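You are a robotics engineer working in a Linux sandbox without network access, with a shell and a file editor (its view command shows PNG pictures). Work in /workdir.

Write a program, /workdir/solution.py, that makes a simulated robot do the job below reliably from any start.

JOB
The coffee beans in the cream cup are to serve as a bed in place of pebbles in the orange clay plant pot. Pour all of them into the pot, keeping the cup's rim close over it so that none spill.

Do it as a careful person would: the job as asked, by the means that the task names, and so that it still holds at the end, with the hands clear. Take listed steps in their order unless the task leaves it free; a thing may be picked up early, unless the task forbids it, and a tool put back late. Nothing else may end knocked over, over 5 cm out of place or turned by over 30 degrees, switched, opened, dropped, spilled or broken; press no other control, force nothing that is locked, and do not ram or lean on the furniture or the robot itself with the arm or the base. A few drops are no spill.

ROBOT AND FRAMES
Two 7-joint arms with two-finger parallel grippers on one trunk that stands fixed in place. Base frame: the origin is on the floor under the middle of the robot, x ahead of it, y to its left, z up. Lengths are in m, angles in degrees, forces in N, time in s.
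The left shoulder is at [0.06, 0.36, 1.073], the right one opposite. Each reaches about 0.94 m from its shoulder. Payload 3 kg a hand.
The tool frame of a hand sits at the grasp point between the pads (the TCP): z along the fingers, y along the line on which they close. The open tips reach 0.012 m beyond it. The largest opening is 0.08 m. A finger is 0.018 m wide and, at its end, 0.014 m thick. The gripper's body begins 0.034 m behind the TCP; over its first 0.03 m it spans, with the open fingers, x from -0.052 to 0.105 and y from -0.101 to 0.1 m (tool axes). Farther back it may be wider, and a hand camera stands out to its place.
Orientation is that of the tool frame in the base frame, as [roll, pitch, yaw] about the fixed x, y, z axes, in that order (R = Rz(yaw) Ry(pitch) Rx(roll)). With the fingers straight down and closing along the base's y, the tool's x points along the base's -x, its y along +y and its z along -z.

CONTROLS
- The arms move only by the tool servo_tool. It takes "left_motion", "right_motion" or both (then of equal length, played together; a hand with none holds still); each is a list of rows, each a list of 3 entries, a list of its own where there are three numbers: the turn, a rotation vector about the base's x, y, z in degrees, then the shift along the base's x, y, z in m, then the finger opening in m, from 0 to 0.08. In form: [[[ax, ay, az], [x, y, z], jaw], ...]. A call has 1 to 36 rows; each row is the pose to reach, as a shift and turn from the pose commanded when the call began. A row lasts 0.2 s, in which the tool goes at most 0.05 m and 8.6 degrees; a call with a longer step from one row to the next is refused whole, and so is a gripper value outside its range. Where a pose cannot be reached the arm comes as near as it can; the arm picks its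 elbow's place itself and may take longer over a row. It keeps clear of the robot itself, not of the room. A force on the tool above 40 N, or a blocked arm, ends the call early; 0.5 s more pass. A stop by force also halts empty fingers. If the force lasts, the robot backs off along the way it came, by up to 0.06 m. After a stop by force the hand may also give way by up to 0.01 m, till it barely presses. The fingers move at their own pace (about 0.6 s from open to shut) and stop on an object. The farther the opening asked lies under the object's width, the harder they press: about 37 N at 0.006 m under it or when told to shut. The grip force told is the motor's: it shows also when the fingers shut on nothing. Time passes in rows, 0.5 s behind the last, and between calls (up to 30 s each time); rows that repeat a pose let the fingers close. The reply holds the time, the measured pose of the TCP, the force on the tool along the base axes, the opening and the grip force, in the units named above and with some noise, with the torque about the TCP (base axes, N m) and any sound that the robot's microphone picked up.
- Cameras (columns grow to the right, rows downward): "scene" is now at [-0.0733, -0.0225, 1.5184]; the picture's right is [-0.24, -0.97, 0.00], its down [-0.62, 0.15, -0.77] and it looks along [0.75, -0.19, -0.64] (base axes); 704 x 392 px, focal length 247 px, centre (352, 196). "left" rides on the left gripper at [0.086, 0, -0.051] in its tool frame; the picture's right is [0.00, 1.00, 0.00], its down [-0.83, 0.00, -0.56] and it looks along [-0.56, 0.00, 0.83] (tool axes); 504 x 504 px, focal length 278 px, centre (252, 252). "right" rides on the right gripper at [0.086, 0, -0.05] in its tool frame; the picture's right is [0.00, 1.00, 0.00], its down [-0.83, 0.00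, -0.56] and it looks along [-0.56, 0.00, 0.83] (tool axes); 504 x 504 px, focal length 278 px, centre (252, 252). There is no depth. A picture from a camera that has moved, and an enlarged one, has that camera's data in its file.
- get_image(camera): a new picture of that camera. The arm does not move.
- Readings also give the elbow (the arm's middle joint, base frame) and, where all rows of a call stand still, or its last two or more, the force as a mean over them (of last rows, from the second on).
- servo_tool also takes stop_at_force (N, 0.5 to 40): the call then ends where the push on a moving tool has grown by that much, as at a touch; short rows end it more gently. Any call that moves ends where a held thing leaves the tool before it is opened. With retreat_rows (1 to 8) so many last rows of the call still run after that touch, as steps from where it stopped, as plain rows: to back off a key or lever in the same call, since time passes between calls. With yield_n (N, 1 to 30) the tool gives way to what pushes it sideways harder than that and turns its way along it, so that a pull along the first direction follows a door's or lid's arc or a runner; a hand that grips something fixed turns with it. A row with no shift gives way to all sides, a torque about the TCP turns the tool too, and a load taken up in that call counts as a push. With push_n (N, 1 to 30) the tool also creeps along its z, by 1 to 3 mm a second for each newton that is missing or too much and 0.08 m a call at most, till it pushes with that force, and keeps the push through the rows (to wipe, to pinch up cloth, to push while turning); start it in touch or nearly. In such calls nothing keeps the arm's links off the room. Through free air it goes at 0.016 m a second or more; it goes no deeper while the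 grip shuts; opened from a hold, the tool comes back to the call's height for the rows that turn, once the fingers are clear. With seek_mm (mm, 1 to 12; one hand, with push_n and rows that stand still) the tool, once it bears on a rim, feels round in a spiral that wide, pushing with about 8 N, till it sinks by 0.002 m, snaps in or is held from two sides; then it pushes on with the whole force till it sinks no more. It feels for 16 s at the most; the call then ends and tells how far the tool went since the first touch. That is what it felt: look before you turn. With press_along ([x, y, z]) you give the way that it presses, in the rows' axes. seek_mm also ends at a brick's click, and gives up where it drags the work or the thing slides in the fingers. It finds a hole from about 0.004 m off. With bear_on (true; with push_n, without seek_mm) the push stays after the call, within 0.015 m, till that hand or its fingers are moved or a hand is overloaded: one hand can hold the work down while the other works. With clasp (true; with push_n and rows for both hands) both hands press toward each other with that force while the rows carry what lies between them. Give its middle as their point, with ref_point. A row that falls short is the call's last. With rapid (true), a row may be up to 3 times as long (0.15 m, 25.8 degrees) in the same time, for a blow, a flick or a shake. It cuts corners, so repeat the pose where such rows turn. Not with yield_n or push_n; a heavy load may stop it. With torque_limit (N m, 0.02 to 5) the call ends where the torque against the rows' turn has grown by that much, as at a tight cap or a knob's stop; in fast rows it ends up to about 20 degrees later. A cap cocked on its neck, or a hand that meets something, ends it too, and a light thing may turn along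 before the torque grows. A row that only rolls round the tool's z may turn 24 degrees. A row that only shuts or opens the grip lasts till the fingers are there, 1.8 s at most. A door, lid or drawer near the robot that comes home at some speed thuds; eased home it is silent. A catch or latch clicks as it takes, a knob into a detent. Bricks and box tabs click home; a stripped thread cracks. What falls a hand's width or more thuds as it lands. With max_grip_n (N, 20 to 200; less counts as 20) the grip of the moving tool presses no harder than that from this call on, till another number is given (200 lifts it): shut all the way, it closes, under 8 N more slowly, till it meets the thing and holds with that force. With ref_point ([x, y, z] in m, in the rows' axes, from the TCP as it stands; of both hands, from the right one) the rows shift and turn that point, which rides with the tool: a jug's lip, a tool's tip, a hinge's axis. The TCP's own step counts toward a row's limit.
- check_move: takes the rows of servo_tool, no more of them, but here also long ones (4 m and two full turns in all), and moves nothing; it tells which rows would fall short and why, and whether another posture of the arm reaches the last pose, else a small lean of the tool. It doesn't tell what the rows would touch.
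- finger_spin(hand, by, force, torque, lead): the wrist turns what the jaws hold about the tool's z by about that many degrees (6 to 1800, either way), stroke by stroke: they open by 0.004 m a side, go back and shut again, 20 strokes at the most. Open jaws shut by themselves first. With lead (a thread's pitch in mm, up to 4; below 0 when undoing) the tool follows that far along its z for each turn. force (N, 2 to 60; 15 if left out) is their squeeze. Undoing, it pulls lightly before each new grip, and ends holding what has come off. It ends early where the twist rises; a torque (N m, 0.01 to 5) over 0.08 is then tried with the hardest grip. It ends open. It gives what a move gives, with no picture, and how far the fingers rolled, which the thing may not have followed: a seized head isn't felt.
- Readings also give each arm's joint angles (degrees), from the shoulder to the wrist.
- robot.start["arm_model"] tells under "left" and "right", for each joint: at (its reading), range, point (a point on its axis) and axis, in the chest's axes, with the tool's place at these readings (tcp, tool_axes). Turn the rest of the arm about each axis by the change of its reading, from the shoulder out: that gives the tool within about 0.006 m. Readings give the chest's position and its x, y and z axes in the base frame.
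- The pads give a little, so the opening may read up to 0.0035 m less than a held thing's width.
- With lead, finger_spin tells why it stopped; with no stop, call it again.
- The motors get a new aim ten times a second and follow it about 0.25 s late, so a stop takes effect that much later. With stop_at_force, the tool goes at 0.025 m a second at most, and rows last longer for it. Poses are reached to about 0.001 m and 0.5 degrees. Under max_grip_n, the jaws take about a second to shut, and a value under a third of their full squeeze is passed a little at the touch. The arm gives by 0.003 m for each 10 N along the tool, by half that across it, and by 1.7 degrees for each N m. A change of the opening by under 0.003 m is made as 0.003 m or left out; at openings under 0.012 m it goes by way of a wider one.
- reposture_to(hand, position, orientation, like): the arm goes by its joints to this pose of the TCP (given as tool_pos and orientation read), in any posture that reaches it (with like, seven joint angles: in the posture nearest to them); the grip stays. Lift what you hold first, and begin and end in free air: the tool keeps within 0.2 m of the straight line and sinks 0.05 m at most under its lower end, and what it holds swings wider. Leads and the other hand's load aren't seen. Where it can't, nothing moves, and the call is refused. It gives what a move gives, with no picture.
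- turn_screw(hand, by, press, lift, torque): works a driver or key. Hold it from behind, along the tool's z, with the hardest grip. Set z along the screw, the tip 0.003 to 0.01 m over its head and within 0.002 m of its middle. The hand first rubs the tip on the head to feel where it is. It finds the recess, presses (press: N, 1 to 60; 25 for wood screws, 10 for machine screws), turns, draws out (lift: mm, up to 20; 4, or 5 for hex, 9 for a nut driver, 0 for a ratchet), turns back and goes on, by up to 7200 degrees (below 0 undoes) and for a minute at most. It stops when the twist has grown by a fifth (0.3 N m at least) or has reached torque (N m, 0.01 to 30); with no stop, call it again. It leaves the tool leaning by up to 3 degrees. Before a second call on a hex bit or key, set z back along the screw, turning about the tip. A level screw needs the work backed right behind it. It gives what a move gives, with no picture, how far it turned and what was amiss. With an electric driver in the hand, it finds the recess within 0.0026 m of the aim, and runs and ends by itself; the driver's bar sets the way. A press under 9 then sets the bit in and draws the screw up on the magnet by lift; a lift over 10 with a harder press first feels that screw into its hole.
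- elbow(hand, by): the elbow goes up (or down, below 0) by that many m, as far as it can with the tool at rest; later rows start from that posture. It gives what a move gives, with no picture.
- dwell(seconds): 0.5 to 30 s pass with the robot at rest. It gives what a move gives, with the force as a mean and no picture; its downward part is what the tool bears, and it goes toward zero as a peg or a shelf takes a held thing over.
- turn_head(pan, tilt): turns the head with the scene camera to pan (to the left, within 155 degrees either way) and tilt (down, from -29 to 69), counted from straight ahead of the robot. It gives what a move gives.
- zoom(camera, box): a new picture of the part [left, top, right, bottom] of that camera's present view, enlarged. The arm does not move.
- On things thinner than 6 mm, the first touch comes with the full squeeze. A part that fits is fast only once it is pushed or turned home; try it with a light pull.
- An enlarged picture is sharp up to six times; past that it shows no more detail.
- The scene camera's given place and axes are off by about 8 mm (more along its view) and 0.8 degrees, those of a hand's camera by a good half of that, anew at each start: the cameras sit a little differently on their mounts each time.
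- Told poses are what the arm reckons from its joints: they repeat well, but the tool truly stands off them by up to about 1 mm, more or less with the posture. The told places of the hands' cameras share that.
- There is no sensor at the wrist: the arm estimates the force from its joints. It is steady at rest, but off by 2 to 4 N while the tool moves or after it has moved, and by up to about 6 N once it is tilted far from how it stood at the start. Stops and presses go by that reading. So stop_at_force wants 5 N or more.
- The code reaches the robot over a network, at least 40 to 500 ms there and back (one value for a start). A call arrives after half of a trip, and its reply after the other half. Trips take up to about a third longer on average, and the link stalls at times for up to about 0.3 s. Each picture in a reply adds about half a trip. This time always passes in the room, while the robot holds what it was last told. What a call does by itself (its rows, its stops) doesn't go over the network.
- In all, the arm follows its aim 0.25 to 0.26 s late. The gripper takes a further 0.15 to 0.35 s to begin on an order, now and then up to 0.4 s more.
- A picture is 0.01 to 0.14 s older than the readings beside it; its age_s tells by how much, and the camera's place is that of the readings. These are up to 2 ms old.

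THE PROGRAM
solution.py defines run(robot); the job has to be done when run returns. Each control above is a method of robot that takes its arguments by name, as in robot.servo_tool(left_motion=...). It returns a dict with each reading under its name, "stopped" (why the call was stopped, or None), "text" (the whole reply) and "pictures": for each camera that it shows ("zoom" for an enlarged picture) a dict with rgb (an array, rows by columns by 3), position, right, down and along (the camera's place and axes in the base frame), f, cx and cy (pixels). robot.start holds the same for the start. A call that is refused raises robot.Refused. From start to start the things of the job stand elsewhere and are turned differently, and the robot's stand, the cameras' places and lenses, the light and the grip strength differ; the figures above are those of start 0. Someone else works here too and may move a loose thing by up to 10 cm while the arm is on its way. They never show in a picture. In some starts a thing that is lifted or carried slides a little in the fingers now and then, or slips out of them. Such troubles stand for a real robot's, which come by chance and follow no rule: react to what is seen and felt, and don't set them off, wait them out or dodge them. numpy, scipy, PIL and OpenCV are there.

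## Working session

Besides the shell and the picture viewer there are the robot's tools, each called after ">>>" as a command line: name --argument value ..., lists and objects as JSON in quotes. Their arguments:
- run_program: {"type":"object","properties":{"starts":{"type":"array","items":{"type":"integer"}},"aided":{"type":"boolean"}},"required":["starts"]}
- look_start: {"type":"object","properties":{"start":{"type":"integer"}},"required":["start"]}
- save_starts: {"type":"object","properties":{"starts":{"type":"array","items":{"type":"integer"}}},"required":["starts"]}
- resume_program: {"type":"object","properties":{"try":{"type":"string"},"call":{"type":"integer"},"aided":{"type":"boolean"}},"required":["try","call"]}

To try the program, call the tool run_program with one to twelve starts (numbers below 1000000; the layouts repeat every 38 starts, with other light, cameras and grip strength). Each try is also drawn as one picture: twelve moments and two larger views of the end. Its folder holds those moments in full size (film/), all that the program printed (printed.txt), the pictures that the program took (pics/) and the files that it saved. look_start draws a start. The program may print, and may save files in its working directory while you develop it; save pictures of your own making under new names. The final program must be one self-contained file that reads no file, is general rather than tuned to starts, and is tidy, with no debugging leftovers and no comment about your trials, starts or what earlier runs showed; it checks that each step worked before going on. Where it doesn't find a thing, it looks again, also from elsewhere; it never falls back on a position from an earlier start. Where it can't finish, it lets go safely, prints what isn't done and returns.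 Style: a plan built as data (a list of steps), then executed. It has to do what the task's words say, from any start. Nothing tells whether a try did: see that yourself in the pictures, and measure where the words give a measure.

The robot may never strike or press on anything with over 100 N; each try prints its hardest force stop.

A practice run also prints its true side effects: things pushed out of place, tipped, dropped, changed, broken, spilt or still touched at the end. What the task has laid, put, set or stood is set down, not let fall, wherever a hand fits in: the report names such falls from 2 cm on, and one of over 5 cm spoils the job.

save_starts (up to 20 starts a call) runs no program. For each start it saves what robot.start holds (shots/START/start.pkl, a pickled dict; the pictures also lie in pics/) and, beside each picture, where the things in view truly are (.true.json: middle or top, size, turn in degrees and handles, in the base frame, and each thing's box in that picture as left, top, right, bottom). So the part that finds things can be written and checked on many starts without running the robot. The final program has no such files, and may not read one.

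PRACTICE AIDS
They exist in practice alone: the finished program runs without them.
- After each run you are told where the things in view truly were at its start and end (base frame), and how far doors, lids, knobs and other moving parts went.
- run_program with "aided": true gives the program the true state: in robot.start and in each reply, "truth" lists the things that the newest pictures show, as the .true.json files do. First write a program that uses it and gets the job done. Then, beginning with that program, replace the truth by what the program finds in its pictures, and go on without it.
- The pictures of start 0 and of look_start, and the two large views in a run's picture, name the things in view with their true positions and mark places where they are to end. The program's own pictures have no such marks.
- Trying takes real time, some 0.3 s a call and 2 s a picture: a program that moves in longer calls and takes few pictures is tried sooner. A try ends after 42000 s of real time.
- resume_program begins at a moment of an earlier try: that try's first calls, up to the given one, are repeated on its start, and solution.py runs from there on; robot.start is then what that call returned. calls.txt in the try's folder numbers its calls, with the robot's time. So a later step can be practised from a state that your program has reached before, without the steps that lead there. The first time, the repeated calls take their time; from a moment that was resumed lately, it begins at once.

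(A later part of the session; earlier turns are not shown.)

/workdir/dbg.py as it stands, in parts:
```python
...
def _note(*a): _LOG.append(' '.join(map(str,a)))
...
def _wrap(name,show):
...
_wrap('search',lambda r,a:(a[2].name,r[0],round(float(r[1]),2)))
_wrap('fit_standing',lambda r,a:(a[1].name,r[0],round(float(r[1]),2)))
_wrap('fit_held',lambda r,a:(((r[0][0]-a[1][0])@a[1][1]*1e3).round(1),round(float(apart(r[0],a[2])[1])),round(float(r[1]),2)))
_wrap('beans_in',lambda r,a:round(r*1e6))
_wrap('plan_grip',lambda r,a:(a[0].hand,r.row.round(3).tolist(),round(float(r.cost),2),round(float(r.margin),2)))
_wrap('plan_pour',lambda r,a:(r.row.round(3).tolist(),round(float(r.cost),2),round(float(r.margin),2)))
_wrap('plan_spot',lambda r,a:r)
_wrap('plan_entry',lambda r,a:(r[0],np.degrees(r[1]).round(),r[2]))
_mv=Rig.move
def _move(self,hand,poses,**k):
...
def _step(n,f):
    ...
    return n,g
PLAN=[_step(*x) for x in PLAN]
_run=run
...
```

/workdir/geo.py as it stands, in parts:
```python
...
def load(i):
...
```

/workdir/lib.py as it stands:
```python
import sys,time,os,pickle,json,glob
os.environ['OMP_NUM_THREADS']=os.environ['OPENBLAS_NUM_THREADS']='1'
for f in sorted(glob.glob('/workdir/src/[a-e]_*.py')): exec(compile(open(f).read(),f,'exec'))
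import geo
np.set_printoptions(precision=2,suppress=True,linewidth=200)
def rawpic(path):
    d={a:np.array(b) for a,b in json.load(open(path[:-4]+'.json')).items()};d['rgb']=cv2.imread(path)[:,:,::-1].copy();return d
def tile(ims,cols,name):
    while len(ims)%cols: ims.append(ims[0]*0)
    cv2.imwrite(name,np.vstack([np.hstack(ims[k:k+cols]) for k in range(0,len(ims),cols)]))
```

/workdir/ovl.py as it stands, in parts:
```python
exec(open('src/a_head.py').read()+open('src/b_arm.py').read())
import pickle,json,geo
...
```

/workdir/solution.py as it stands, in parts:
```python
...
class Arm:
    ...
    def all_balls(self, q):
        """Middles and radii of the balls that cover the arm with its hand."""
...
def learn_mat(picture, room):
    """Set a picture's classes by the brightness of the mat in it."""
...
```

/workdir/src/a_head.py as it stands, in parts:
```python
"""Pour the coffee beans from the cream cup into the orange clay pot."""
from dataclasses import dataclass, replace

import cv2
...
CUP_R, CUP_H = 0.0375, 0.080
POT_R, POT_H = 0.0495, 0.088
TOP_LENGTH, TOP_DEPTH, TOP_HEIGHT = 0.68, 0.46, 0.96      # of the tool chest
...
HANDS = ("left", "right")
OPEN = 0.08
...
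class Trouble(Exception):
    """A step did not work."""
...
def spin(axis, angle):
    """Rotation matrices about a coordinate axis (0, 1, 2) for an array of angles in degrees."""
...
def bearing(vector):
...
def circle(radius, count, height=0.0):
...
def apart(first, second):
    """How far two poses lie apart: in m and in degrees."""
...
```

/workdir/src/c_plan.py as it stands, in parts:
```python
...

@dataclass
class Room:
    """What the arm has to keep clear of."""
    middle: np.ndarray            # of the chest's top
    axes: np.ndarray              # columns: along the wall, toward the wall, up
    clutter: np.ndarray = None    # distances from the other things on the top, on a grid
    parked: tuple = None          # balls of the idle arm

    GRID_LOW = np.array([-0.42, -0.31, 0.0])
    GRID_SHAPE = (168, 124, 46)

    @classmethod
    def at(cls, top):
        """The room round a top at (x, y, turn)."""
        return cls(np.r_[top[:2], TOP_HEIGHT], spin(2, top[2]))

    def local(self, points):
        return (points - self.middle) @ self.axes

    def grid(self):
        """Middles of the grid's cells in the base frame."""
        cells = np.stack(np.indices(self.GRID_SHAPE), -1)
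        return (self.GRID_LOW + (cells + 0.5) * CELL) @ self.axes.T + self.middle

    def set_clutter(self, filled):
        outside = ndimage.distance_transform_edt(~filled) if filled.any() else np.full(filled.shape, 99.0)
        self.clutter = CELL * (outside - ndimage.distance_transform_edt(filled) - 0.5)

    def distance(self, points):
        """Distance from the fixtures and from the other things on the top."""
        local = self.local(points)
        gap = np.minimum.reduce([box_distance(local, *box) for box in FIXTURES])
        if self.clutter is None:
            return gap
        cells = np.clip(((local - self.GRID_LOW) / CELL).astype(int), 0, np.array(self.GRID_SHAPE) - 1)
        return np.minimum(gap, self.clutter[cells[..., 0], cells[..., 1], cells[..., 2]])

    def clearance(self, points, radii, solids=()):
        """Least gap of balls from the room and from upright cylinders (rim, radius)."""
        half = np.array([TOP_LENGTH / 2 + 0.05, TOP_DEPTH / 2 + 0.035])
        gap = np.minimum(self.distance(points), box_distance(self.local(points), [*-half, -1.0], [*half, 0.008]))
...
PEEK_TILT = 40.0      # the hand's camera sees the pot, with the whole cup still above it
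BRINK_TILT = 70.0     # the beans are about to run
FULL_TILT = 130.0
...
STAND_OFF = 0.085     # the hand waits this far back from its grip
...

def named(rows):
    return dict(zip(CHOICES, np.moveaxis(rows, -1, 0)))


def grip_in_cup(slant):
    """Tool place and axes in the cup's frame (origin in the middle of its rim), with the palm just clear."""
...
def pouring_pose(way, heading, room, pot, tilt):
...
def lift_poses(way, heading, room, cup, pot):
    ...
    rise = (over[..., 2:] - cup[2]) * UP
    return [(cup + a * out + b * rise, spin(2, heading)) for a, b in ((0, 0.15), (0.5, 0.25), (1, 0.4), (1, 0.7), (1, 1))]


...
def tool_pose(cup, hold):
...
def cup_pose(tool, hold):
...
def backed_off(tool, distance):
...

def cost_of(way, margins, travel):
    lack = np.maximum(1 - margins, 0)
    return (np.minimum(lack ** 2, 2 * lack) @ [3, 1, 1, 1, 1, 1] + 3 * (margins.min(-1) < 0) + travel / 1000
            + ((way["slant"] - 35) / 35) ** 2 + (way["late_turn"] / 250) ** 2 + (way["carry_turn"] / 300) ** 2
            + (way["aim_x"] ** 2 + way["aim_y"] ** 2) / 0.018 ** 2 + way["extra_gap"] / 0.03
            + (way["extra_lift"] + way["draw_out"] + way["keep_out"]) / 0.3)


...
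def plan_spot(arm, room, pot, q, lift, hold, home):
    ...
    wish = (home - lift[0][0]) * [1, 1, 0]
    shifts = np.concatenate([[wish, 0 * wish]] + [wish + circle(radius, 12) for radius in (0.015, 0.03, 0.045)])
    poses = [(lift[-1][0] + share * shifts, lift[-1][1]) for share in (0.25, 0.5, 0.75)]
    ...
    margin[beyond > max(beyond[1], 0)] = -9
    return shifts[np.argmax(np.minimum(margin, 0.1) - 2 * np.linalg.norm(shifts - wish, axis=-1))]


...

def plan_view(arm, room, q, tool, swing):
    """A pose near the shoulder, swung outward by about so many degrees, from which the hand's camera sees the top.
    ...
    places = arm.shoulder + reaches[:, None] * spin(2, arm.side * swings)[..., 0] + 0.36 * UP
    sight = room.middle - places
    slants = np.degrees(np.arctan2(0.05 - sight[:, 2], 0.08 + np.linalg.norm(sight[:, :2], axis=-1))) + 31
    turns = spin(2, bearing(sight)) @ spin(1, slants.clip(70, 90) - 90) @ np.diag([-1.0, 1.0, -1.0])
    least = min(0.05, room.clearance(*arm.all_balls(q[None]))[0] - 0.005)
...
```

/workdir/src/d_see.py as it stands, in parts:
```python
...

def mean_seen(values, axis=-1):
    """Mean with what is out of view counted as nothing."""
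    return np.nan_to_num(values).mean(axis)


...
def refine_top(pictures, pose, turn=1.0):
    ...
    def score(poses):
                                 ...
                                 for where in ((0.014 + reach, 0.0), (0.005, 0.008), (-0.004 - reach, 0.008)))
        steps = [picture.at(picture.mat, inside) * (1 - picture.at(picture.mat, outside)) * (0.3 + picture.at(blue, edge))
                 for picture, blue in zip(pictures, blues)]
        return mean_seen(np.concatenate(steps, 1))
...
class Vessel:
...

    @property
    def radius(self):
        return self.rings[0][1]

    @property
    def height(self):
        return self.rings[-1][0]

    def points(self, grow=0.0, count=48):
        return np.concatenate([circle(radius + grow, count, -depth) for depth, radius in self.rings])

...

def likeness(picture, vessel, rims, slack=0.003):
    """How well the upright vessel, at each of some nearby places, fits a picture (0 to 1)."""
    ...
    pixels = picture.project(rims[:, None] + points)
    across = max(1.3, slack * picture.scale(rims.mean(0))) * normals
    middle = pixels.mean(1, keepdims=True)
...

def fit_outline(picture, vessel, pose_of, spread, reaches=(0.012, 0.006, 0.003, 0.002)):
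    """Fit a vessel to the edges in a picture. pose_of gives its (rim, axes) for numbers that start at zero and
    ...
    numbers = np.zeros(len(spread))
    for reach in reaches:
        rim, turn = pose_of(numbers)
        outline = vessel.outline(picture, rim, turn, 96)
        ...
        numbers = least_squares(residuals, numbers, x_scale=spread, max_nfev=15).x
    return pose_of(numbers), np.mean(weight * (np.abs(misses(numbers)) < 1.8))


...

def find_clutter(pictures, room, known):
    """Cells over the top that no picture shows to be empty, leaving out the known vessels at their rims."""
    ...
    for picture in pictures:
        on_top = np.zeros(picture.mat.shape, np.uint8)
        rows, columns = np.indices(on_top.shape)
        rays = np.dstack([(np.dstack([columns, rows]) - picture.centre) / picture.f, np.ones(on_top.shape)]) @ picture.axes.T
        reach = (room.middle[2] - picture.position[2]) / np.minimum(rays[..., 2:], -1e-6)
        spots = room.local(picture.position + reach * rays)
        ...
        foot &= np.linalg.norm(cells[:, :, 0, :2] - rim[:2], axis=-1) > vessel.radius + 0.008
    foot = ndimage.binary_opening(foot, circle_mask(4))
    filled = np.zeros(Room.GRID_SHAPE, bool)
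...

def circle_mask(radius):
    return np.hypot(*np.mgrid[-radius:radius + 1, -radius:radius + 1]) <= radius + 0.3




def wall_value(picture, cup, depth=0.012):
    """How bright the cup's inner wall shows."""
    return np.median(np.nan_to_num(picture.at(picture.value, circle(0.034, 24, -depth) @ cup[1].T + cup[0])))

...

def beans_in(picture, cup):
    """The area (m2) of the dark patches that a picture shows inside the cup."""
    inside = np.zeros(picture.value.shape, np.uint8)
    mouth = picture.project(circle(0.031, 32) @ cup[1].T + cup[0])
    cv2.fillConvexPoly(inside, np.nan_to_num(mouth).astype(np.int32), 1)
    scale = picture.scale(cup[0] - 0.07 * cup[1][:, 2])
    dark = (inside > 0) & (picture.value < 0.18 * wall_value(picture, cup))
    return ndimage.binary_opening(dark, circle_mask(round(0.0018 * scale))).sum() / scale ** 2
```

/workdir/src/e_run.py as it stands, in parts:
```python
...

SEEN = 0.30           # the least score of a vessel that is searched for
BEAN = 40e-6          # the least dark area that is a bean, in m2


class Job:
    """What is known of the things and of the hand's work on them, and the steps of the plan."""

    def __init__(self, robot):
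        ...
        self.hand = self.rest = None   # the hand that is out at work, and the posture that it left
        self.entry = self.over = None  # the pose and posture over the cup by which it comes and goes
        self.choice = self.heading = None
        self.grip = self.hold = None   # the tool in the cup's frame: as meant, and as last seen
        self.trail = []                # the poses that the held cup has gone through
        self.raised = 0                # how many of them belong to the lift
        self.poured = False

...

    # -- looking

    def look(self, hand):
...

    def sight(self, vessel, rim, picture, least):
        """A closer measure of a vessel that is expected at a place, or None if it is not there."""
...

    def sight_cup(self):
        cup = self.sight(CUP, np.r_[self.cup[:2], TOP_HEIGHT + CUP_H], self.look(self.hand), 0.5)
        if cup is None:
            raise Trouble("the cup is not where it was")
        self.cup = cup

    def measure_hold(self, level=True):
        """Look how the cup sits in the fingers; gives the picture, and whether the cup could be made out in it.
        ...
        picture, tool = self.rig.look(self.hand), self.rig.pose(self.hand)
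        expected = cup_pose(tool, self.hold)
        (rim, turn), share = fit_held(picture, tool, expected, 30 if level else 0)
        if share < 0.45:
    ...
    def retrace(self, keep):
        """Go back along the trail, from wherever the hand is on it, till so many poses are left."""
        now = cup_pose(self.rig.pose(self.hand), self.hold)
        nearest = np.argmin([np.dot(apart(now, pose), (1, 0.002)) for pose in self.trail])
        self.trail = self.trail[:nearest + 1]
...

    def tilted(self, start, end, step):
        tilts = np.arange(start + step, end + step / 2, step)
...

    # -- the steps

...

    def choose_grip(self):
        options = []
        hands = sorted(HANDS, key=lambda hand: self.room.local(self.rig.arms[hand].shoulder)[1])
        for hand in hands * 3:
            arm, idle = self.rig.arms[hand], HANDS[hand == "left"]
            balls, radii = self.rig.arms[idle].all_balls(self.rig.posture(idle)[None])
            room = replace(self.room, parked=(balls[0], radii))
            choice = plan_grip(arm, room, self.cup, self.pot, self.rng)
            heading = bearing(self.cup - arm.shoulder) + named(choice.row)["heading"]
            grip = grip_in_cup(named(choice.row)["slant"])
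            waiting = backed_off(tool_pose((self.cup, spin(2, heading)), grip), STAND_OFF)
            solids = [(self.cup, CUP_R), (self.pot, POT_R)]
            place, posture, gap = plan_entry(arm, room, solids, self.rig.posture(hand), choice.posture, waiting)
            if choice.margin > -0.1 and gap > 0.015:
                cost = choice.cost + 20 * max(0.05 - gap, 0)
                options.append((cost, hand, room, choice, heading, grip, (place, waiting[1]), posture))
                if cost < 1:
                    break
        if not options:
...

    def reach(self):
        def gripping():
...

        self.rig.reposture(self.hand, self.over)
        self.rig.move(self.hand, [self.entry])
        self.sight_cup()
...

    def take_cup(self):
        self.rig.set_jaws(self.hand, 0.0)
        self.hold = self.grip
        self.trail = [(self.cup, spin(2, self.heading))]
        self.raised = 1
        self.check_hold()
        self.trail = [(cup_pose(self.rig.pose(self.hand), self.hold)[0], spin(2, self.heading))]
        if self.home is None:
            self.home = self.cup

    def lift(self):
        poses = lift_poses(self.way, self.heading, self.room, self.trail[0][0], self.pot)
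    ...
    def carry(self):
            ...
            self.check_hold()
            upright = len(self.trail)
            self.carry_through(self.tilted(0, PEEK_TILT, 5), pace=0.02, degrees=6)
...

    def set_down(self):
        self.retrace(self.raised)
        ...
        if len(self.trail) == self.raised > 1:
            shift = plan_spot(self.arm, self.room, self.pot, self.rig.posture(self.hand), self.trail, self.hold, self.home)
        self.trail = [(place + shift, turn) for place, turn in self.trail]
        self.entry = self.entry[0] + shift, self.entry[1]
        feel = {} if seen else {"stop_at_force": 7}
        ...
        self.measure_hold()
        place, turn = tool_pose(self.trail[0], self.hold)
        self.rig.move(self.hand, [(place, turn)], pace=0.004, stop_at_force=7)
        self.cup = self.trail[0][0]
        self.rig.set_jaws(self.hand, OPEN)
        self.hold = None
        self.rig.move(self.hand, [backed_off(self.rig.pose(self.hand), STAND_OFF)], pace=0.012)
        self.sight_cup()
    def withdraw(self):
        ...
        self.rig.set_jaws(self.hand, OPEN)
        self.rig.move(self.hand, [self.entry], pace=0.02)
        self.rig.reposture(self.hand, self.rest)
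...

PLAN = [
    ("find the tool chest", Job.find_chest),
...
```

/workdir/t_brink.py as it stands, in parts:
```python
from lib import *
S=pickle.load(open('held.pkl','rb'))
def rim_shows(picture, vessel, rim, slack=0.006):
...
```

```bash
cd /workdir; python - <<'E'
import re
p='src/d_see.py';s=open(p).read()
s=s.replace("""    return pose_of(numbers), np.mean(weight * (np.abs(misses(numbers)) < 1.8))
""","""    in_view = np.isfinite(picture.read(picture.value, marks)).mean()
    return pose_of(numbers), np.mean(weight * (np.abs(misses(numbers)) < 1.8)) / max(in_view, 0.6)
""")
s=s.replace("""    are known to about spread. Gives the pose, and the share of the outline that was found.\"\"\"""","""    are known to about spread. Gives the pose, and the share of the outline in view that was found.\"\"\"""")
open(p,'w').write(s)
E
cat > t_peek.py <<'E'
from lib import *
S=pickle.load(open('held.pkl','rb'));rng=np.random.default_rng(0)
def old(p,rim):
    near = rim + np.stack(np.meshgrid(*[np.arange(-5, 6) * 0.004] * 2, [0]), -1).reshape(-1, 3)
    return fit_standing(p, POT, near[np.argmax(likeness(p, POT, near))])
def multi(p,rim):
    return max((fit_standing(p,POT,rim+d) for d in np.r_[[[0,0,0]],circle(0.012,6)]),key=lambda f:f[1])
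seen=set()
for o in S:
    if not 30<o['tilt']<60:continue
    p=Picture(rawpic(o['f']),o['off']);t=time.time();ref=multi(p,o['pot'])[0];t=time.time()-t
    res=[]
    for fn in (old,multi):
        r=[fn(p,ref+d) for d in circle(0.014,3)@spin(2,rng.uniform(0,120))]
        res.append('err %s sh %s'%(np.array([np.linalg.norm(f-ref)*1e3 for f,_ in r]).round(1),np.array([s for _,s in r])))
    neg=[multi(p,ref+d) for d in circle(0.05,3)]
    print(o['f'][11:].replace('pics/',''),(ref-o['pot'])*1e3,*res,'neg',np.array([s for _,s in neg]),'%.2f'%t,flush=True)
E
timeout 560 python t_peek.py
```

```text
art40/039_right.png [-0.05 -0.07 -0.5 ] err [0.1 0.1 0.1] sh [0.86 0.86 0.86] err [0.1 0.1 0.1] sh [0.86 0.86 0.86] neg [0.17 0.2  0.29] 0.10
art40/049_right.png [ 0.14 -0.1  -0.38] err [0.2 0.1 0.2] sh [0.83 0.83 0.83] err [0.2 0.2 0.2] sh [0.83 0.83 0.83] neg [0.15 0.19 0.3 ] 0.09
art41/077_right.png [-0.03  0.01  0.28] err [0. 0. 0.] sh [0.9 0.9 0.9] err [0. 0. 0.] sh [0.9 0.9 0.9] neg [0.23 0.19 0.28] 0.09
art41/087_right.png [-0.4   0.31  0.65] err [0.1 0.1 0.1] sh [0.88 0.88 0.88] err [0.1 0.1 0.1] sh [0.88 0.88 0.88] neg [0.21 0.19 0.3 ] 0.08
art43/037_right.png [ 0.04 -0.02  0.32] err [0.1 0.2 0.1] sh [0.79 0.79 0.79] err [0.1 0.1 0.1] sh [0.79 0.79 0.79] neg [0.18 0.16 0.19] 0.09
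art43/047_right.png [0.14 0.5  0.53] err [0.2 0.2 0.1] sh [0.77 0.77 0.77] err [0.2 0.2 0.1] sh [0.77 0.77 0.77] neg [0.15 0.29 0.23] 0.09
art44/038_right.png [-0.26  0.16 -0.92] err [0.3 0.4 0.3] sh [0.85 0.85 0.85] err [0.4 0.4 0.4] sh [0.85 0.85 0.85] neg [0.16 0.18 0.34] 0.11
art44/048_right.png [ 0.15  0.33 -0.71] err [0.3 0.3 0.2] sh [0.83 0.84 0.84] err [0.2 0.6 0.3] sh [0.83 0.84 0.84] neg [0.14 0.18 0.29] 0.12
art49/038_right.png [-0.68  0.69 -2.06] err [0.9 1.  1.1] sh [0.83 0.82 0.82] err [0.9 1.  1.1] sh [0.83 0.83 0.83] neg [0.21 0.15 0.26] 0.11
art49/048_right.png [-0.6  -0.06 -1.04] err [1.6 1.5 1.6] sh [0.84 0.84 0.84] err [1.6 1.5 1.6] sh [0.84 0.84 0.84] neg [0.22 0.22 0.22] 0.11
art54/037_right.png [ 0.09 -0.36 -1.35] err [0.6 0.6 0.7] sh [0.92 0.92 0.9 ] err [0.6 0.7 0.6] sh [0.92 0.92 0.9 ] neg [0.18 0.27 0.37] 0.11
art54/047_right.png [ 0.12 -0.3  -1.58] err [0.8 0.8 0.8] sh [0.9 0.9 0.9] err [2.3 0.8 0.7] sh [0.94 0.92 0.96] neg [0.14 0.29 0.4 ] 0.10
art54/057_right.png [ 0.1  -0.44 -1.06] err [0.6 0.6 0.6] sh [0.89 0.89 0.92] err [1.6 0.7 0.6] sh [0.92 0.93 0.97] neg [0.14 0.23 0.4 ] 0.11
art55/037_left.png [-2.39  0.41  3.12] err [2.8 1.1 2.7] sh [0.7  0.81 0.72] err [1.1 1.1 1.1] sh [0.81 0.81 0.81] neg [0.25 0.34 0.25] 0.11
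art55/093_left.png [-2.36  0.71  2.39] err [1.4 1.4 1.4] sh [0.72 0.72 0.72] err [1.4 1.4 1.4] sh [0.72 0.72 0.72] neg [0.21 0.31 0.24] 0.11
art55/146_left.png [-2.5   0.9   3.01] err [2.8 2.8 2.8] sh [0.74 0.73 0.74] err [2.8 1.1 1.3] sh [0.74 0.84 0.84] neg [0.28 0.35 0.27] 0.12
art55/196_left.png [-2.43  0.82  2.94] err [2.7 2.7 1.2] sh [0.71 0.71 0.79] err [1.2 1.2 1.2] sh [0.79 0.8  0.8 ] neg [0.29 0.33 0.31] 0.11
art55/246_left.png [-2.58  0.33  3.8 ] err [0.8 7.8 0.8] sh [0.98 0.37 0.98] err [9.4 0.8 0.8] sh [0.42 0.98 0.98] neg [0.18 0.35 0.32] 0.11
art55/254_left.png [-2.84  0.16  3.28] err [0.8 0.7 0.7] sh [0.97 0.97 0.97] err [0.8 0.7 0.7] sh [0.98 0.97 0.97] neg [0.22 0.3  0.26] 0.11
art59/038_right.png [0.02 0.   0.22] err [0.1 0.1 0.1] sh [0.76 0.76 0.76] err [0.1 0.1 0.1] sh [0.76 0.76 0.76] neg [0.25 0.19 0.23] 0.09
art59/048_right.png [ 0.42  0.03 -0.08] err [0. 0. 0.] sh [0.76 0.76 0.76] err [0.  0.1 0. ] sh [0.76 0.76 0.76] neg [0.18 0.16 0.19] 0.09
art65/038_left.png [-0.21  0.46 -1.11] err [4.4 4.4 4.5] sh [0.79 0.79 0.78] err [0.4 0.7 0.4] sh [0.86 0.82 0.84] neg [0.17 0.24 0.39] 0.12
art65/132_right.png [-0.46  1.56 -0.4 ] err [3.1 3.1 0.2] sh [0.54 0.61 0.68] err [0.1 0.3 0.2] sh [0.65 0.68 0.65] neg [0.08 0.22 0.26] 0.11
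art65/140_right.png [-0.76  1.38 -0.45] err [3. 3. 3.] sh [0.52 0.52 0.52] err [0.2 6.8 0.2] sh [0.63 0.55 0.63] neg [0.09 0.19 0.34] 0.12
art65/149_right.png [ 0.85  3.52 -1.18] err [1.8 1.8 1.7] sh [0.58 0.58 0.58] err [3.  1.7 2.8] sh [0.63 0.57 0.62] neg [0.07 0.16 0.29] 0.12
art65/157_right.png [-0.84  1.53 -0.28] err [0.2 0.5 3. ] sh [0.63 0.69 0.57] err [0.2 4.7 2. ] sh [0.63 0.57 0.63] neg [0.08 0.23 0.36] 0.12
```

```bash
cd /workdir; cp -r src src_008; python - <<'E'
p='src/d_see.py';s=open(p).read()
a=s.index('def beans_in(');
s=s[:a]+'''def beans_in(picture, cup):
    """Whether a picture shows beans in the cup: a dark heap, or a spot much darker than what is round it."""
    inside = np.zeros(picture.value.shape, np.uint8)
    mouth = picture.project(circle(0.033, 32) @ cup[1].T + cup[0])
    cv2.fillConvexPoly(inside, np.nan_to_num(mouth).astype(np.int32), 1)
    scale = picture.scale(cup[0] - 0.07 * cup[1][:, 2])
    green = picture.rgb[..., 1] + 2
    around = cv2.morphologyEx(green, cv2.MORPH_CLOSE, disc(0.008 * scale))
    dark = (green < 0.3 * around) | (picture.value < 0.14 * wall_value(picture, cup))
    return bool((inside * cv2.erode(dark.astype(np.uint8), disc(0.0018 * scale))).any())
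'''
s=s.replace('''def circle_mask(radius):
    return np.hypot(*np.mgrid[-radius:radius + 1, -radius:radius + 1]) <= radius + 0.3




''','')
s=s.replace('''def mean_seen(''','''def disc(radius):
    size = round(radius)
    return (np.hypot(*np.mgrid[-size:size + 1, -size:size + 1]) <= size + 0.3).astype(np.uint8)


def mean_seen(''')
s=s.replace("ndimage.binary_opening(foot, circle_mask(4))","ndimage.binary_opening(foot, disc(4))")
s=s.replace('''def find_clutter(''','''def sight(picture, vessel, rim):
    """A closer measure of a vessel that is expected at a place, or None if it is not there."""
    guesses = rim + np.concatenate([circle(0, 1), circle(0.008, 6), circle(0.016, 12)])
    found, share = max((fit_standing(picture, vessel, guess) for guess in guesses), key=lambda fit: fit[1])
    return found if share > 0.5 and np.linalg.norm(found - rim) < 0.02 else None


def find_clutter(''')
old=s[s.index("        on_top = np.zeros(picture.mat.shape, np.uint8)"):s.index("        reach = (room.middle[2]")]
s=s.replace(old,'''        rows, columns = np.indices(picture.mat.shape)
        rays = np.dstack([(np.dstack([columns, rows]) - picture.centre) / picture.f, 0 * rows + 1]) @ picture.axes.T
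''')
s=s.replace('''        steps = [picture.at(picture.mat, inside) * (1 - picture.at(picture.mat, outside)) * (0.3 + picture.at(blue, edge))
                 for picture, blue in zip(pictures, blues)]''','''        steps = [picture.at(picture.mat, inside) * (1 - picture.at(picture.mat, outside))
                 * (0.3 + picture.at(blue, edge)) for picture, blue in zip(pictures, blues)]''')
s=s.replace('''def mean_seen(values, axis=-1):
    """Mean with what is out of view counted as nothing."""
    return np.nan_to_num(values).mean(axis)''','''def mean_seen(values):
    """Mean with what is out of view counted as nothing."""
    return np.nan_to_num(values).mean(-1)''')
s=s.replace("def wall_value(picture, cup, depth=0.012):","def wall_value(picture, cup):").replace("circle(0.034, 24, -depth) @ cup[1].T","circle(0.034, 24, -0.012) @ cup[1].T")
s=s.replace("def likeness(picture, vessel, rims, slack=0.003):","def likeness(picture, vessel, rims):").replace("max(1.3, slack * picture.scale","max(1.3, 0.003 * picture.scale")
s=s.replace("def fit_outline(picture, vessel, pose_of, spread, reaches=(0.012, 0.006, 0.003, 0.002)):","def fit_outline(picture, vessel, pose_of, spread):").replace("    for reach in reaches:\n","    for reach in (0.012, 0.006, 0.003, 0.002):\n")
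s=s.replace("def points(self, grow=0.0, count=48):","def points(self, grow=0.0):").replace("circle(radius + grow, count, -depth)","circle(radius + grow, 48, -depth)")
open(p,'w').write(s)

p='src/c_plan.py';s=open(p).read()
s=s.replace('''    return [(cup + a * out + b * rise, spin(2, heading)) for a, b in ((0, 0.15), (0.5, 0.25), (1, 0.4), (1, 0.7), (1, 1))]''','''    shares = (0, 0.15), (0.5, 0.25), (1, 0.4), (1, 0.7), (1, 1)
    return [(cup + a * out + b * rise, spin(2, heading)) for a, b in shares]''')
s=s.replace('''def cost_of(way, margins, travel):
    lack = np.maximum(1 - margins, 0)
    return (np.minimum(lack ** 2, 2 * lack) @ [3, 1, 1, 1, 1, 1] + 3 * (margins.min(-1) < 0) + travel / 1000
''','''def cost_of(way, margins, travel):
    """Low for a way with ample margins and little detour that pours into the pot's middle, clear of the fingers."""
    lack = np.maximum(1 - margins, 0)
    return (np.minimum(lack ** 2, 2 * lack) @ [3, 1, 1, 1, 1, 1] + 3 * (margins.min(-1) < 0) + travel / 1000
            + (np.maximum(np.abs(way["lip"]) - 40, 0) / 30) ** 2
''')
s=s.replace('''def named(rows):''','''@dataclass
class Approach:
    """How a hand gets at the cup."""
    hand: str
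    room: Room
    choice: Choice
    heading: float
    entry: tuple           # the pose over the cup by which the hand comes and goes
    posture: np.ndarray    # joint angles there
    cost: float


def named(rows):''')
s=s.replace('''def plan_view(''','''def plan_approach(arm, room, rest, cup, pot, rng):
    """A grip for the whole pour with a clear way to it from the posture of rest, or None."""
    choice = plan_grip(arm, room, cup, pot, rng)
    way = named(choice.row)
    heading = bearing(cup - arm.shoulder) + way["heading"]
    waiting = backed_off(tool_pose((cup, spin(2, heading)), grip_in_cup(way["slant"])), STAND_OFF)
    place, posture, gap = plan_entry(arm, room, [(cup, CUP_R), (pot, POT_R)], rest, choice.posture, waiting)
    if choice.margin < -0.1 or gap < 0.015:
        return None
    return Approach(arm.hand, room, choice, heading, (place, waiting[1]), posture,
                    choice.cost + 20 * max(0.05 - gap, 0))


def plan_view(''')
open(p,'w').write(s)

p='src/e_run.py';s=open(p).read()
s=s.replace('''BEAN = 40e-6          # the least dark area that is a bean, in m2
''','')
s=s.replace('''        self.entry = self.over = None  # the pose and posture over the cup by which it comes and goes
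        self.choice = self.heading = None
''','''        self.approach = None
        self.choice = self.heading = None
''')
s=s.replace('''        self.raised = 0                # how many of them belong to the lift
''','''        self.raised = self.level = 0   # how many of them lead to the end of the lift, and of the level carry
''')
s=s.replace('''    # -- looking
''','''    @property
    def done(self):
        """Whether the beans are poured, the cup was last seen standing in its place and the hands are away."""
        return (self.poured and self.hand is None and self.cup is not None
                and np.linalg.norm(self.cup - self.home) < HOME_RANGE)

    # -- looking
''')
s=s.replace('''

class Job:''','''
HOME_RANGE = 0.045    # how far from its first place the cup may end


class Job:''').replace('searched for\n\nHOME_RANGE','searched for\nHOME_RANGE')
a=s.index('    def sight(self, vessel');b=s.index('    def sight_cup')
s=s[:a]+s[b:]
s=s.replace("cup = self.sight(CUP, np.r_[self.cup[:2], TOP_HEIGHT + CUP_H], self.look(self.hand), 0.5)\n        if cup is None:\n            raise Trouble(\"the cup is not where it was\")\n        self.cup = cup\n",
"self.cup = sight(self.look(self.hand), CUP, np.r_[self.cup[:2], TOP_HEIGHT + CUP_H])\n        if self.cup is None:\n            raise Trouble(\"the cup is not where it was\")\n")
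a=s.index('    def choose_grip');b=s.index('    def reach(')
s=s[:a]+'''    def choose_grip(self):
        options = []
        for hand in 3 * sorted(HANDS, key=lambda hand: self.room.local(self.rig.arms[hand].shoulder)[1]):
            idle = HANDS[hand == "left"]
            balls, radii = self.rig.arms[idle].all_balls(self.rig.posture(idle)[None])
            room = replace(self.room, parked=(balls[0], radii))
            option = plan_approach(self.rig.arms[hand], room, self.rig.posture(hand), self.cup, self.pot, self.rng)
            if option is not None:
                options.append(option)
                if option.cost < 1:
                    break
        if not options:
            raise Trouble("no clear way to pour was found")
        self.approach = best = min(options, key=lambda option: option.cost)
        self.hand, self.room, self.choice, self.heading = best.hand, best.room, best.choice, best.heading
        self.grip, self.rest = grip_in_cup(self.way["slant"]), self.rig.posture(best.hand)

'''+s[b:]
s=s.replace('''self.rig.reposture(self.hand, self.over)
        self.rig.move(self.hand, [self.entry])''','''self.rig.reposture(self.hand, self.approach.posture)
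        self.rig.move(self.hand, [self.approach.entry])''')
a=s.index('    def take_cup');b=s.index('    def lift(')
s=s[:a]+'''    def take_cup(self):
        if self.home is None:
            self.home = self.cup
        self.trail, self.raised = [(self.cup, spin(2, self.heading))], 1
        self.cup, self.hold = None, self.grip
        self.rig.set_jaws(self.hand, 0.0)
        self.check_hold()
        self.trail = [(self.held_pose()[0], spin(2, self.heading))]

'''+s[b:]
s=s.replace('''    def measure_hold(''','''    def held_pose(self):
        return cup_pose(self.rig.pose(self.hand), self.hold)

    def measure_hold(''')
s=s.replace('''        now = cup_pose(self.rig.pose(self.hand), self.hold)
        nearest = np.argmin([np.dot(apart(now, pose), (1, 0.002)) for pose in self.trail])''','''        nearest = np.argmin([np.dot(apart(self.held_pose(), pose), (1, 0.002)) for pose in self.trail])''')
s=s.replace('''        expected = cup_pose(tool, self.hold)
''','''        expected = self.held_pose()
''')
a=s.index('    def tilted(');b=s.index('    # -- the steps')
s=s[:a]+'''    def tilt(self, start, end, step):
        tilts = np.arange(start + step, end + step / 2, step)
        poses = [pouring_pose(self.way, self.heading, self.room, self.pot, tilt) for tilt in tilts]
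        self.carry_through(poses, pace=0.015, degrees=5)

'''+s[b:]
a=s.index('            upright = len(self.trail)');b=s.index('    def set_down(')
s=s[:a]+'''            self.level = len(self.trail)
            self.tilt(0, PEEK_TILT, 4)
            pot = sight(self.check_hold(level=False), POT, self.pot)
            if pot is not None:
                self.pot = pot
                return
            pot, score = search(self.look_round(), self.room, POT)
            self.retrace(self.level)
            if score < SEEN:
                break
            self.pot = pot
        raise Trouble("the pot is not where it was")

    def pour(self):
        """Beans that cling to the wall drop to the bottom when the cup is righted, and leave with the next pour."""
        peek = len(self.trail)
        for shakes, verdict in ((0, any), (2, any), (4, all)):
            if len(self.trail) < peek:
                self.tilt(0, PEEK_TILT, 4)
            self.tilt(PEEK_TILT, BRINK_TILT, 3)
            pot, share = fit_standing(self.check_hold(level=False), POT, self.pot)
            if share < 0.42 or np.linalg.norm(pot - self.pot) > 0.01:
                raise Trouble("the pot is not under the cup")
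            self.tilt(BRINK_TILT, FULL_TILT, 2)
            full, eased = (tool_pose(self.trail[k], self.hold) for k in (-1, -4))
            self.rig.move(self.hand, [eased, full] * shakes + [full] * 5, pace=0.04, degrees=8)
            signs = []
            for keep in (peek, self.level):
                self.retrace(keep)
                picture, seen = self.measure_hold(level=keep == self.level)
                signs.append(not seen or beans_in(picture, self.held_pose()))
            if not verdict(signs):
                self.poured = True
                return
        raise Trouble("beans stay in the cup")

'''+s[b:]
s=s.replace('''            shift = plan_spot(self.arm, self.room, self.pot, self.rig.posture(self.hand), self.trail, self.hold, self.home)
''','''            posture = self.rig.posture(self.hand)
            shift = plan_spot(self.arm, self.room, self.pot, posture, self.trail, self.hold, self.home)
''')
s=s.replace("self.entry = self.entry[0] + shift, self.entry[1]","self.approach.entry = self.approach.entry[0] + shift, self.approach.entry[1]")
s=s.replace("self.rig.move(self.hand, [self.entry], pace=0.02)","self.rig.move(self.hand, [self.approach.entry], pace=0.02)")
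s=s.replace('''        place, turn = tool_pose(self.trail[0], self.hold)
        self.rig.move(self.hand, [(place, turn)], pace=0.004, stop_at_force=7)
        self.cup = self.trail[0][0]
        self.rig.set_jaws(self.hand, OPEN)
        self.hold = None
''','''        self.rig.move(self.hand, [tool_pose(self.trail[0], self.hold)], pace=0.004, stop_at_force=7)
        if self.held_pose()[0][2] > TOP_HEIGHT + CUP_H + 0.012:
            raise Trouble("the cup has not come down to the top")
        self.cup, self.hold = self.trail[0][0], None
        self.rig.set_jaws(self.hand, OPEN)
''')
a=s.index('PLAN = [')
s=s[:a]+'''@dataclass
class Step:
    name: str
    act: Callable
    tries: int                            # how often it may fail before the job is given up
    needed: Callable = lambda job: True


PLAN = [
    Step("find the tool chest", Job.find_chest, 2, lambda job: job.room is None),
    Step("find the cup and the pot", Job.survey, 2),
    Step("choose a grip", Job.choose_grip, 3),
    Step("reach for the cup", Job.reach, 5),
    Step("grip the cup", Job.take_cup, 4),
    Step("lift the cup", Job.lift, 12),
    Step("bring its rim over the pot", Job.carry, 6, lambda job: not job.poured),
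    Step("pour out the beans", Job.pour, 4, lambda job: not job.poured),
    Step("set the cup back", Job.set_down, 4),
    Step("take the hand away", Job.withdraw, 2),
]


def run(robot):
    """Work through the plan; after a step that failed, back out and begin again with a fresh look."""
    job, failures = Job(robot), Counter()
    going = True
    while going and not job.done:
        try:
            for step in PLAN:
                if step.needed(job) and not job.done:
                    step.act(job)
            going = False
        except (Trouble, robot.Refused) as trouble:
            print(f"Could not {step.name}: {trouble}.")
            failures[step.name] += 1
            going = job.back_out() and failures[step.name] < step.tries
    if job.done:
        print("Done: the beans are in the pot and the cup stands empty.")
    else:
        print("Not done:", "the cup is not back in its place." if job.poured else "the beans are not all in the pot.")
'''
open(p,'w').write(s)
p='src/a_head.py';s=open(p).read()
s=s.replace("from dataclasses import dataclass, replace\n","from collections import Counter\nfrom dataclasses import dataclass, replace\nfrom typing import Callable\n")
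open(p,'w').write(s)
p='dbg.py';s=open(p).read()
s=s.replace("_wrap('fit_standing',lambda r,a:(a[1].name,r[0],round(float(r[1]),2)))","""_fs=fit_standing
def fit_standing(*a):
    r=_fs(*a);_FS.append(r)
    import sys
    if sys._getframe(1).f_code.co_name=='pour':_note('    brink',r[0],round(float(r[1]),2))
    return r
_FS=[]
_wrap('sight',lambda r,a:(a[1].name,r,round(float(max(x[1] for x in _FS[-19:])),2)))""")
s=s.replace("lambda r,a:round(r*1e6))","lambda r,a:r)")
s=s.replace("PLAN=[_step(*x) for x in PLAN]","for _x in PLAN:_x.act=_step(_x.name,_x.act)[1]")
s=s.replace("_wrap('plan_entry',lambda r,a:(r[0],np.degrees(r[1]).round(),r[2]))\n","")
open(p,'w').write(s)
E
cat src/*.py dbg.py > solution.py; python -m pyflakes solution.py 2>&1 | head; awk 'length>120{print FILENAME": "FNR}' src/*.py; sed -n '/the job$/,$p' src/e_run.py | sed -n 1,60p; cat t_plan.py
```

```text
python3.13: No module named pyflakes
# ---------------------------------------------------------------- the job

SEEN = 0.30           # the least score of a vessel that is searched for
HOME_RANGE = 0.045    # how far from its first place the cup may end


class Job:
    """What is known of the things and of the hand's work on them, and the steps of the plan."""

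    def __init__(self, robot):
        self.rig = Rig(robot)
        self.rng = np.random.default_rng(0)
        self.room = None
        self.cup = self.pot = None     # the middles of their rims as they stand
        self.home = None               # where the cup was first picked up
        self.hand = self.rest = None   # the hand that is out at work, and the posture that it left
        self.approach = None
        self.choice = self.heading = None
        self.grip = self.hold = None   # the tool in the cup's frame: as meant, and as last seen
        self.trail = []                # the poses that the held cup has gone through
        self.raised = self.level = 0   # how many of them lead to the end of the lift, and of the level carry
        self.poured = False

    @property
    def arm(self):
        return self.rig.arms[self.hand]

    @property
    def way(self):
        return named(self.choice.row)

    @property
    def holding(self):
        return self.hold is not None and self.rig.opening(self.hand) > 1.7 * CUP_R

    @property
    def done(self):
        """Whether the beans are poured, the cup was last seen standing in its place and the hands are away."""
        return (self.poured and self.hand is None and self.cup is not None
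                and np.linalg.norm(self.cup - self.home) < HOME_RANGE)

    # -- looking

    def look(self, hand):
        return learn_mat(self.rig.look(hand), self.room)

    def look_round(self):
        """Pictures of the top from both hands and from the head, whose camera is lined up on the top's edge."""
        sight = self.room.middle - self.rig.robot.start["pictures"]["scene"]["position"]
        tilt = np.degrees(np.arctan2(-sight[2], np.hypot(*sight[:2])))
        head = learn_mat(self.rig.look_with_head(bearing(sight), tilt, span=(0.62, 0.48)), self.room)
        top = np.r_[self.room.middle[:2], bearing(self.room.axes[:, 0])]
        head.position[:2] += np.clip(top - refine_top([head], top, turn=0)[0], -0.03, 0.03)[:2]
        return [head] + [self.look(hand) for hand in HANDS]

    def take_view(self, hand, swing):
        view = plan_view(self.rig.arms[hand], self.room, self.rig.posture(hand), self.rig.pose(hand), swing)
        if view is not None:
            self.rig.move(hand, [view])

from lib import *
D,F,REF=geo.all_frames();O=pickle.load(open('offs.pkl','rb'))
class Fake: pass
for i in eval(sys.argv[1]):
    s,T=D[i];t0=time.time()
    pics=[Picture(s['pictures']['scene'])]+[Picture(s['pictures'][h],O[i][h]) for h in HANDS]
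    pose,sc=find_top(pics);room=Room(np.r_[pose[:2],TOP_HEIGHT],spin(2,pose[2]))
    for p in pics:learn_mat(p,room)
    pics[0].position[:2]+=pose[:2]-refine_top(pics[:1],pose,0)[0][:2]
    (cup,a),(pot,b)=(search(pics,room,V) for V in(CUP,POT));arms={h:Arm(s,h) for h in HANDS};Q={};out=f'{i} {a:.2f} {b:.2f}'
    for h,A in arms.items():
        q=np.radians(s[h+'_joint angles']);tool=(np.array(s[h+'_tool_pos']),Rotation.from_euler('xyz',s[h+'_orientation'],degrees=True).as_matrix())
        v=plan_view(A,room,q,tool,0);q=q[None]
        if v is not None:
            for k in np.linspace(0,1,11)[1:]: q=A.follow(q,*[x[None] for x in between(tool,v,k)],3)[0]
        Q[h]=q[0];out+=f' {h[0]}{None if v is None else v[0][:2]}'
    room.set_clutter(find_clutter(pics,room,[(CUP,cup),(POT,pot)]));rng=np.random.default_rng(0)
    for h in('right','left'):
        A=arms[h];idle=HANDS[h=='left'];B,r=arms[idle].all_balls(Q[idle][None]);room.parked=(B[0],r)
        c=plan_grip(A,room,cup,pot,rng);w=named(c.row)
        wait=backed_off(tool_pose((cup,spin(2,bearing(cup-A.shoulder)+w['heading'])),grip_in_cup(w['slant'])),STAND_OFF)
        pl,q,gap=plan_entry(A,room,[(cup,CUP_R),(pot,POT_R)],Q[h],c.posture,wait)
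        out+=f" | {h[0]} c{c.cost:.1f} m{c.margin:.2f} sl{w['slant']:.0f} lip{w['lip']:.0f} g{gap:.3f}"
        if c.cost<1 and gap>0.04:break
    print(out,f't{time.time()-t0:.0f}',flush=True)
```

```bash
cd /workdir; python - <<'E'
p='src/e_run.py';s=open(p).read()
s=s.replace('''        sight = self.room.middle - self.rig.robot.start["pictures"]["scene"]["position"]
        tilt = np.degrees(np.arctan2(-sight[2], np.hypot(*sight[:2])))
        head = learn_mat(self.rig.look_with_head(bearing(sight), tilt''','''        line = self.room.middle - self.rig.robot.start["pictures"]["scene"]["position"]
        tilt = np.degrees(np.arctan2(-line[2], np.hypot(*line[:2])))
        head = learn_mat(self.rig.look_with_head(bearing(line), tilt''')
open(p,'w').write(s)
p='src/c_plan.py';s=open(p).read()
s=s.replace('''    sight = room.middle - places
    slants = np.degrees(np.arctan2(0.05 - sight[:, 2], 0.08 + np.linalg.norm(sight[:, :2], axis=-1))) + 31
    turns = spin(2, bearing(sight))''','''    lines = room.middle - places
    slants = np.degrees(np.arctan2(0.05 - lines[:, 2], 0.08 + np.linalg.norm(lines[:, :2], axis=-1))) + 31
    turns = spin(2, bearing(lines))''')
s=s.replace("for radius in (0.015, 0.03, 0.045)])","for radius in (0.012, 0.024, 0.036)])")
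s=s.replace("np.argmax(np.minimum(margin, 0.1) - 2 *","np.argmax(np.minimum(margin, 0) - 2 *")
open(p,'w').write(s)
E
cat src/*.py dbg.py > solution.py; (timeout 280 python t_plan.py '[16,17,6]' > s1.txt &  timeout 280 python t_plan.py '[27,11,5]' > s2.txt; wait); cat s1.txt s2.txt
```

```text
16 0.76 0.53 l[0.34 0.36] r[ 0.34 -0.36] | r c5.1 m0.25 sl23 lip64 g0.060 | l c4.8 m0.15 sl18 lip61 g0.060 t21
17 0.61 0.38 l[0.34 0.36] r[ 0.34 -0.36] | r c1.9 m0.53 sl19 lip-47 g0.060 | l c2.3 m0.47 sl24 lip44 g0.060 t21
6 0.47 0.66 l[0.34 0.36] r[ 0.34 -0.36] | r c1.5 m0.45 sl32 lip34 g0.060 | l c0.8 m0.83 sl32 lip9 g0.060 t21
27 0.78 0.43 l[0.34 0.36] r[ 0.34 -0.36] | r c4.5 m0.11 sl14 lip54 g0.060 | l c5.0 m0.02 sl27 lip60 g0.060 t21
11 0.66 0.72 l[0.34 0.36] r[ 0.34 -0.36] | r c1.3 m0.74 sl25 lip25 g0.060 | l c6.9 m-0.04 sl34 lip34 g0.060 t21
5 0.42 0.60 lNone r[ 0.34 -0.36] | r c0.6 m0.95 sl23 lip22 g0.060 t12
```

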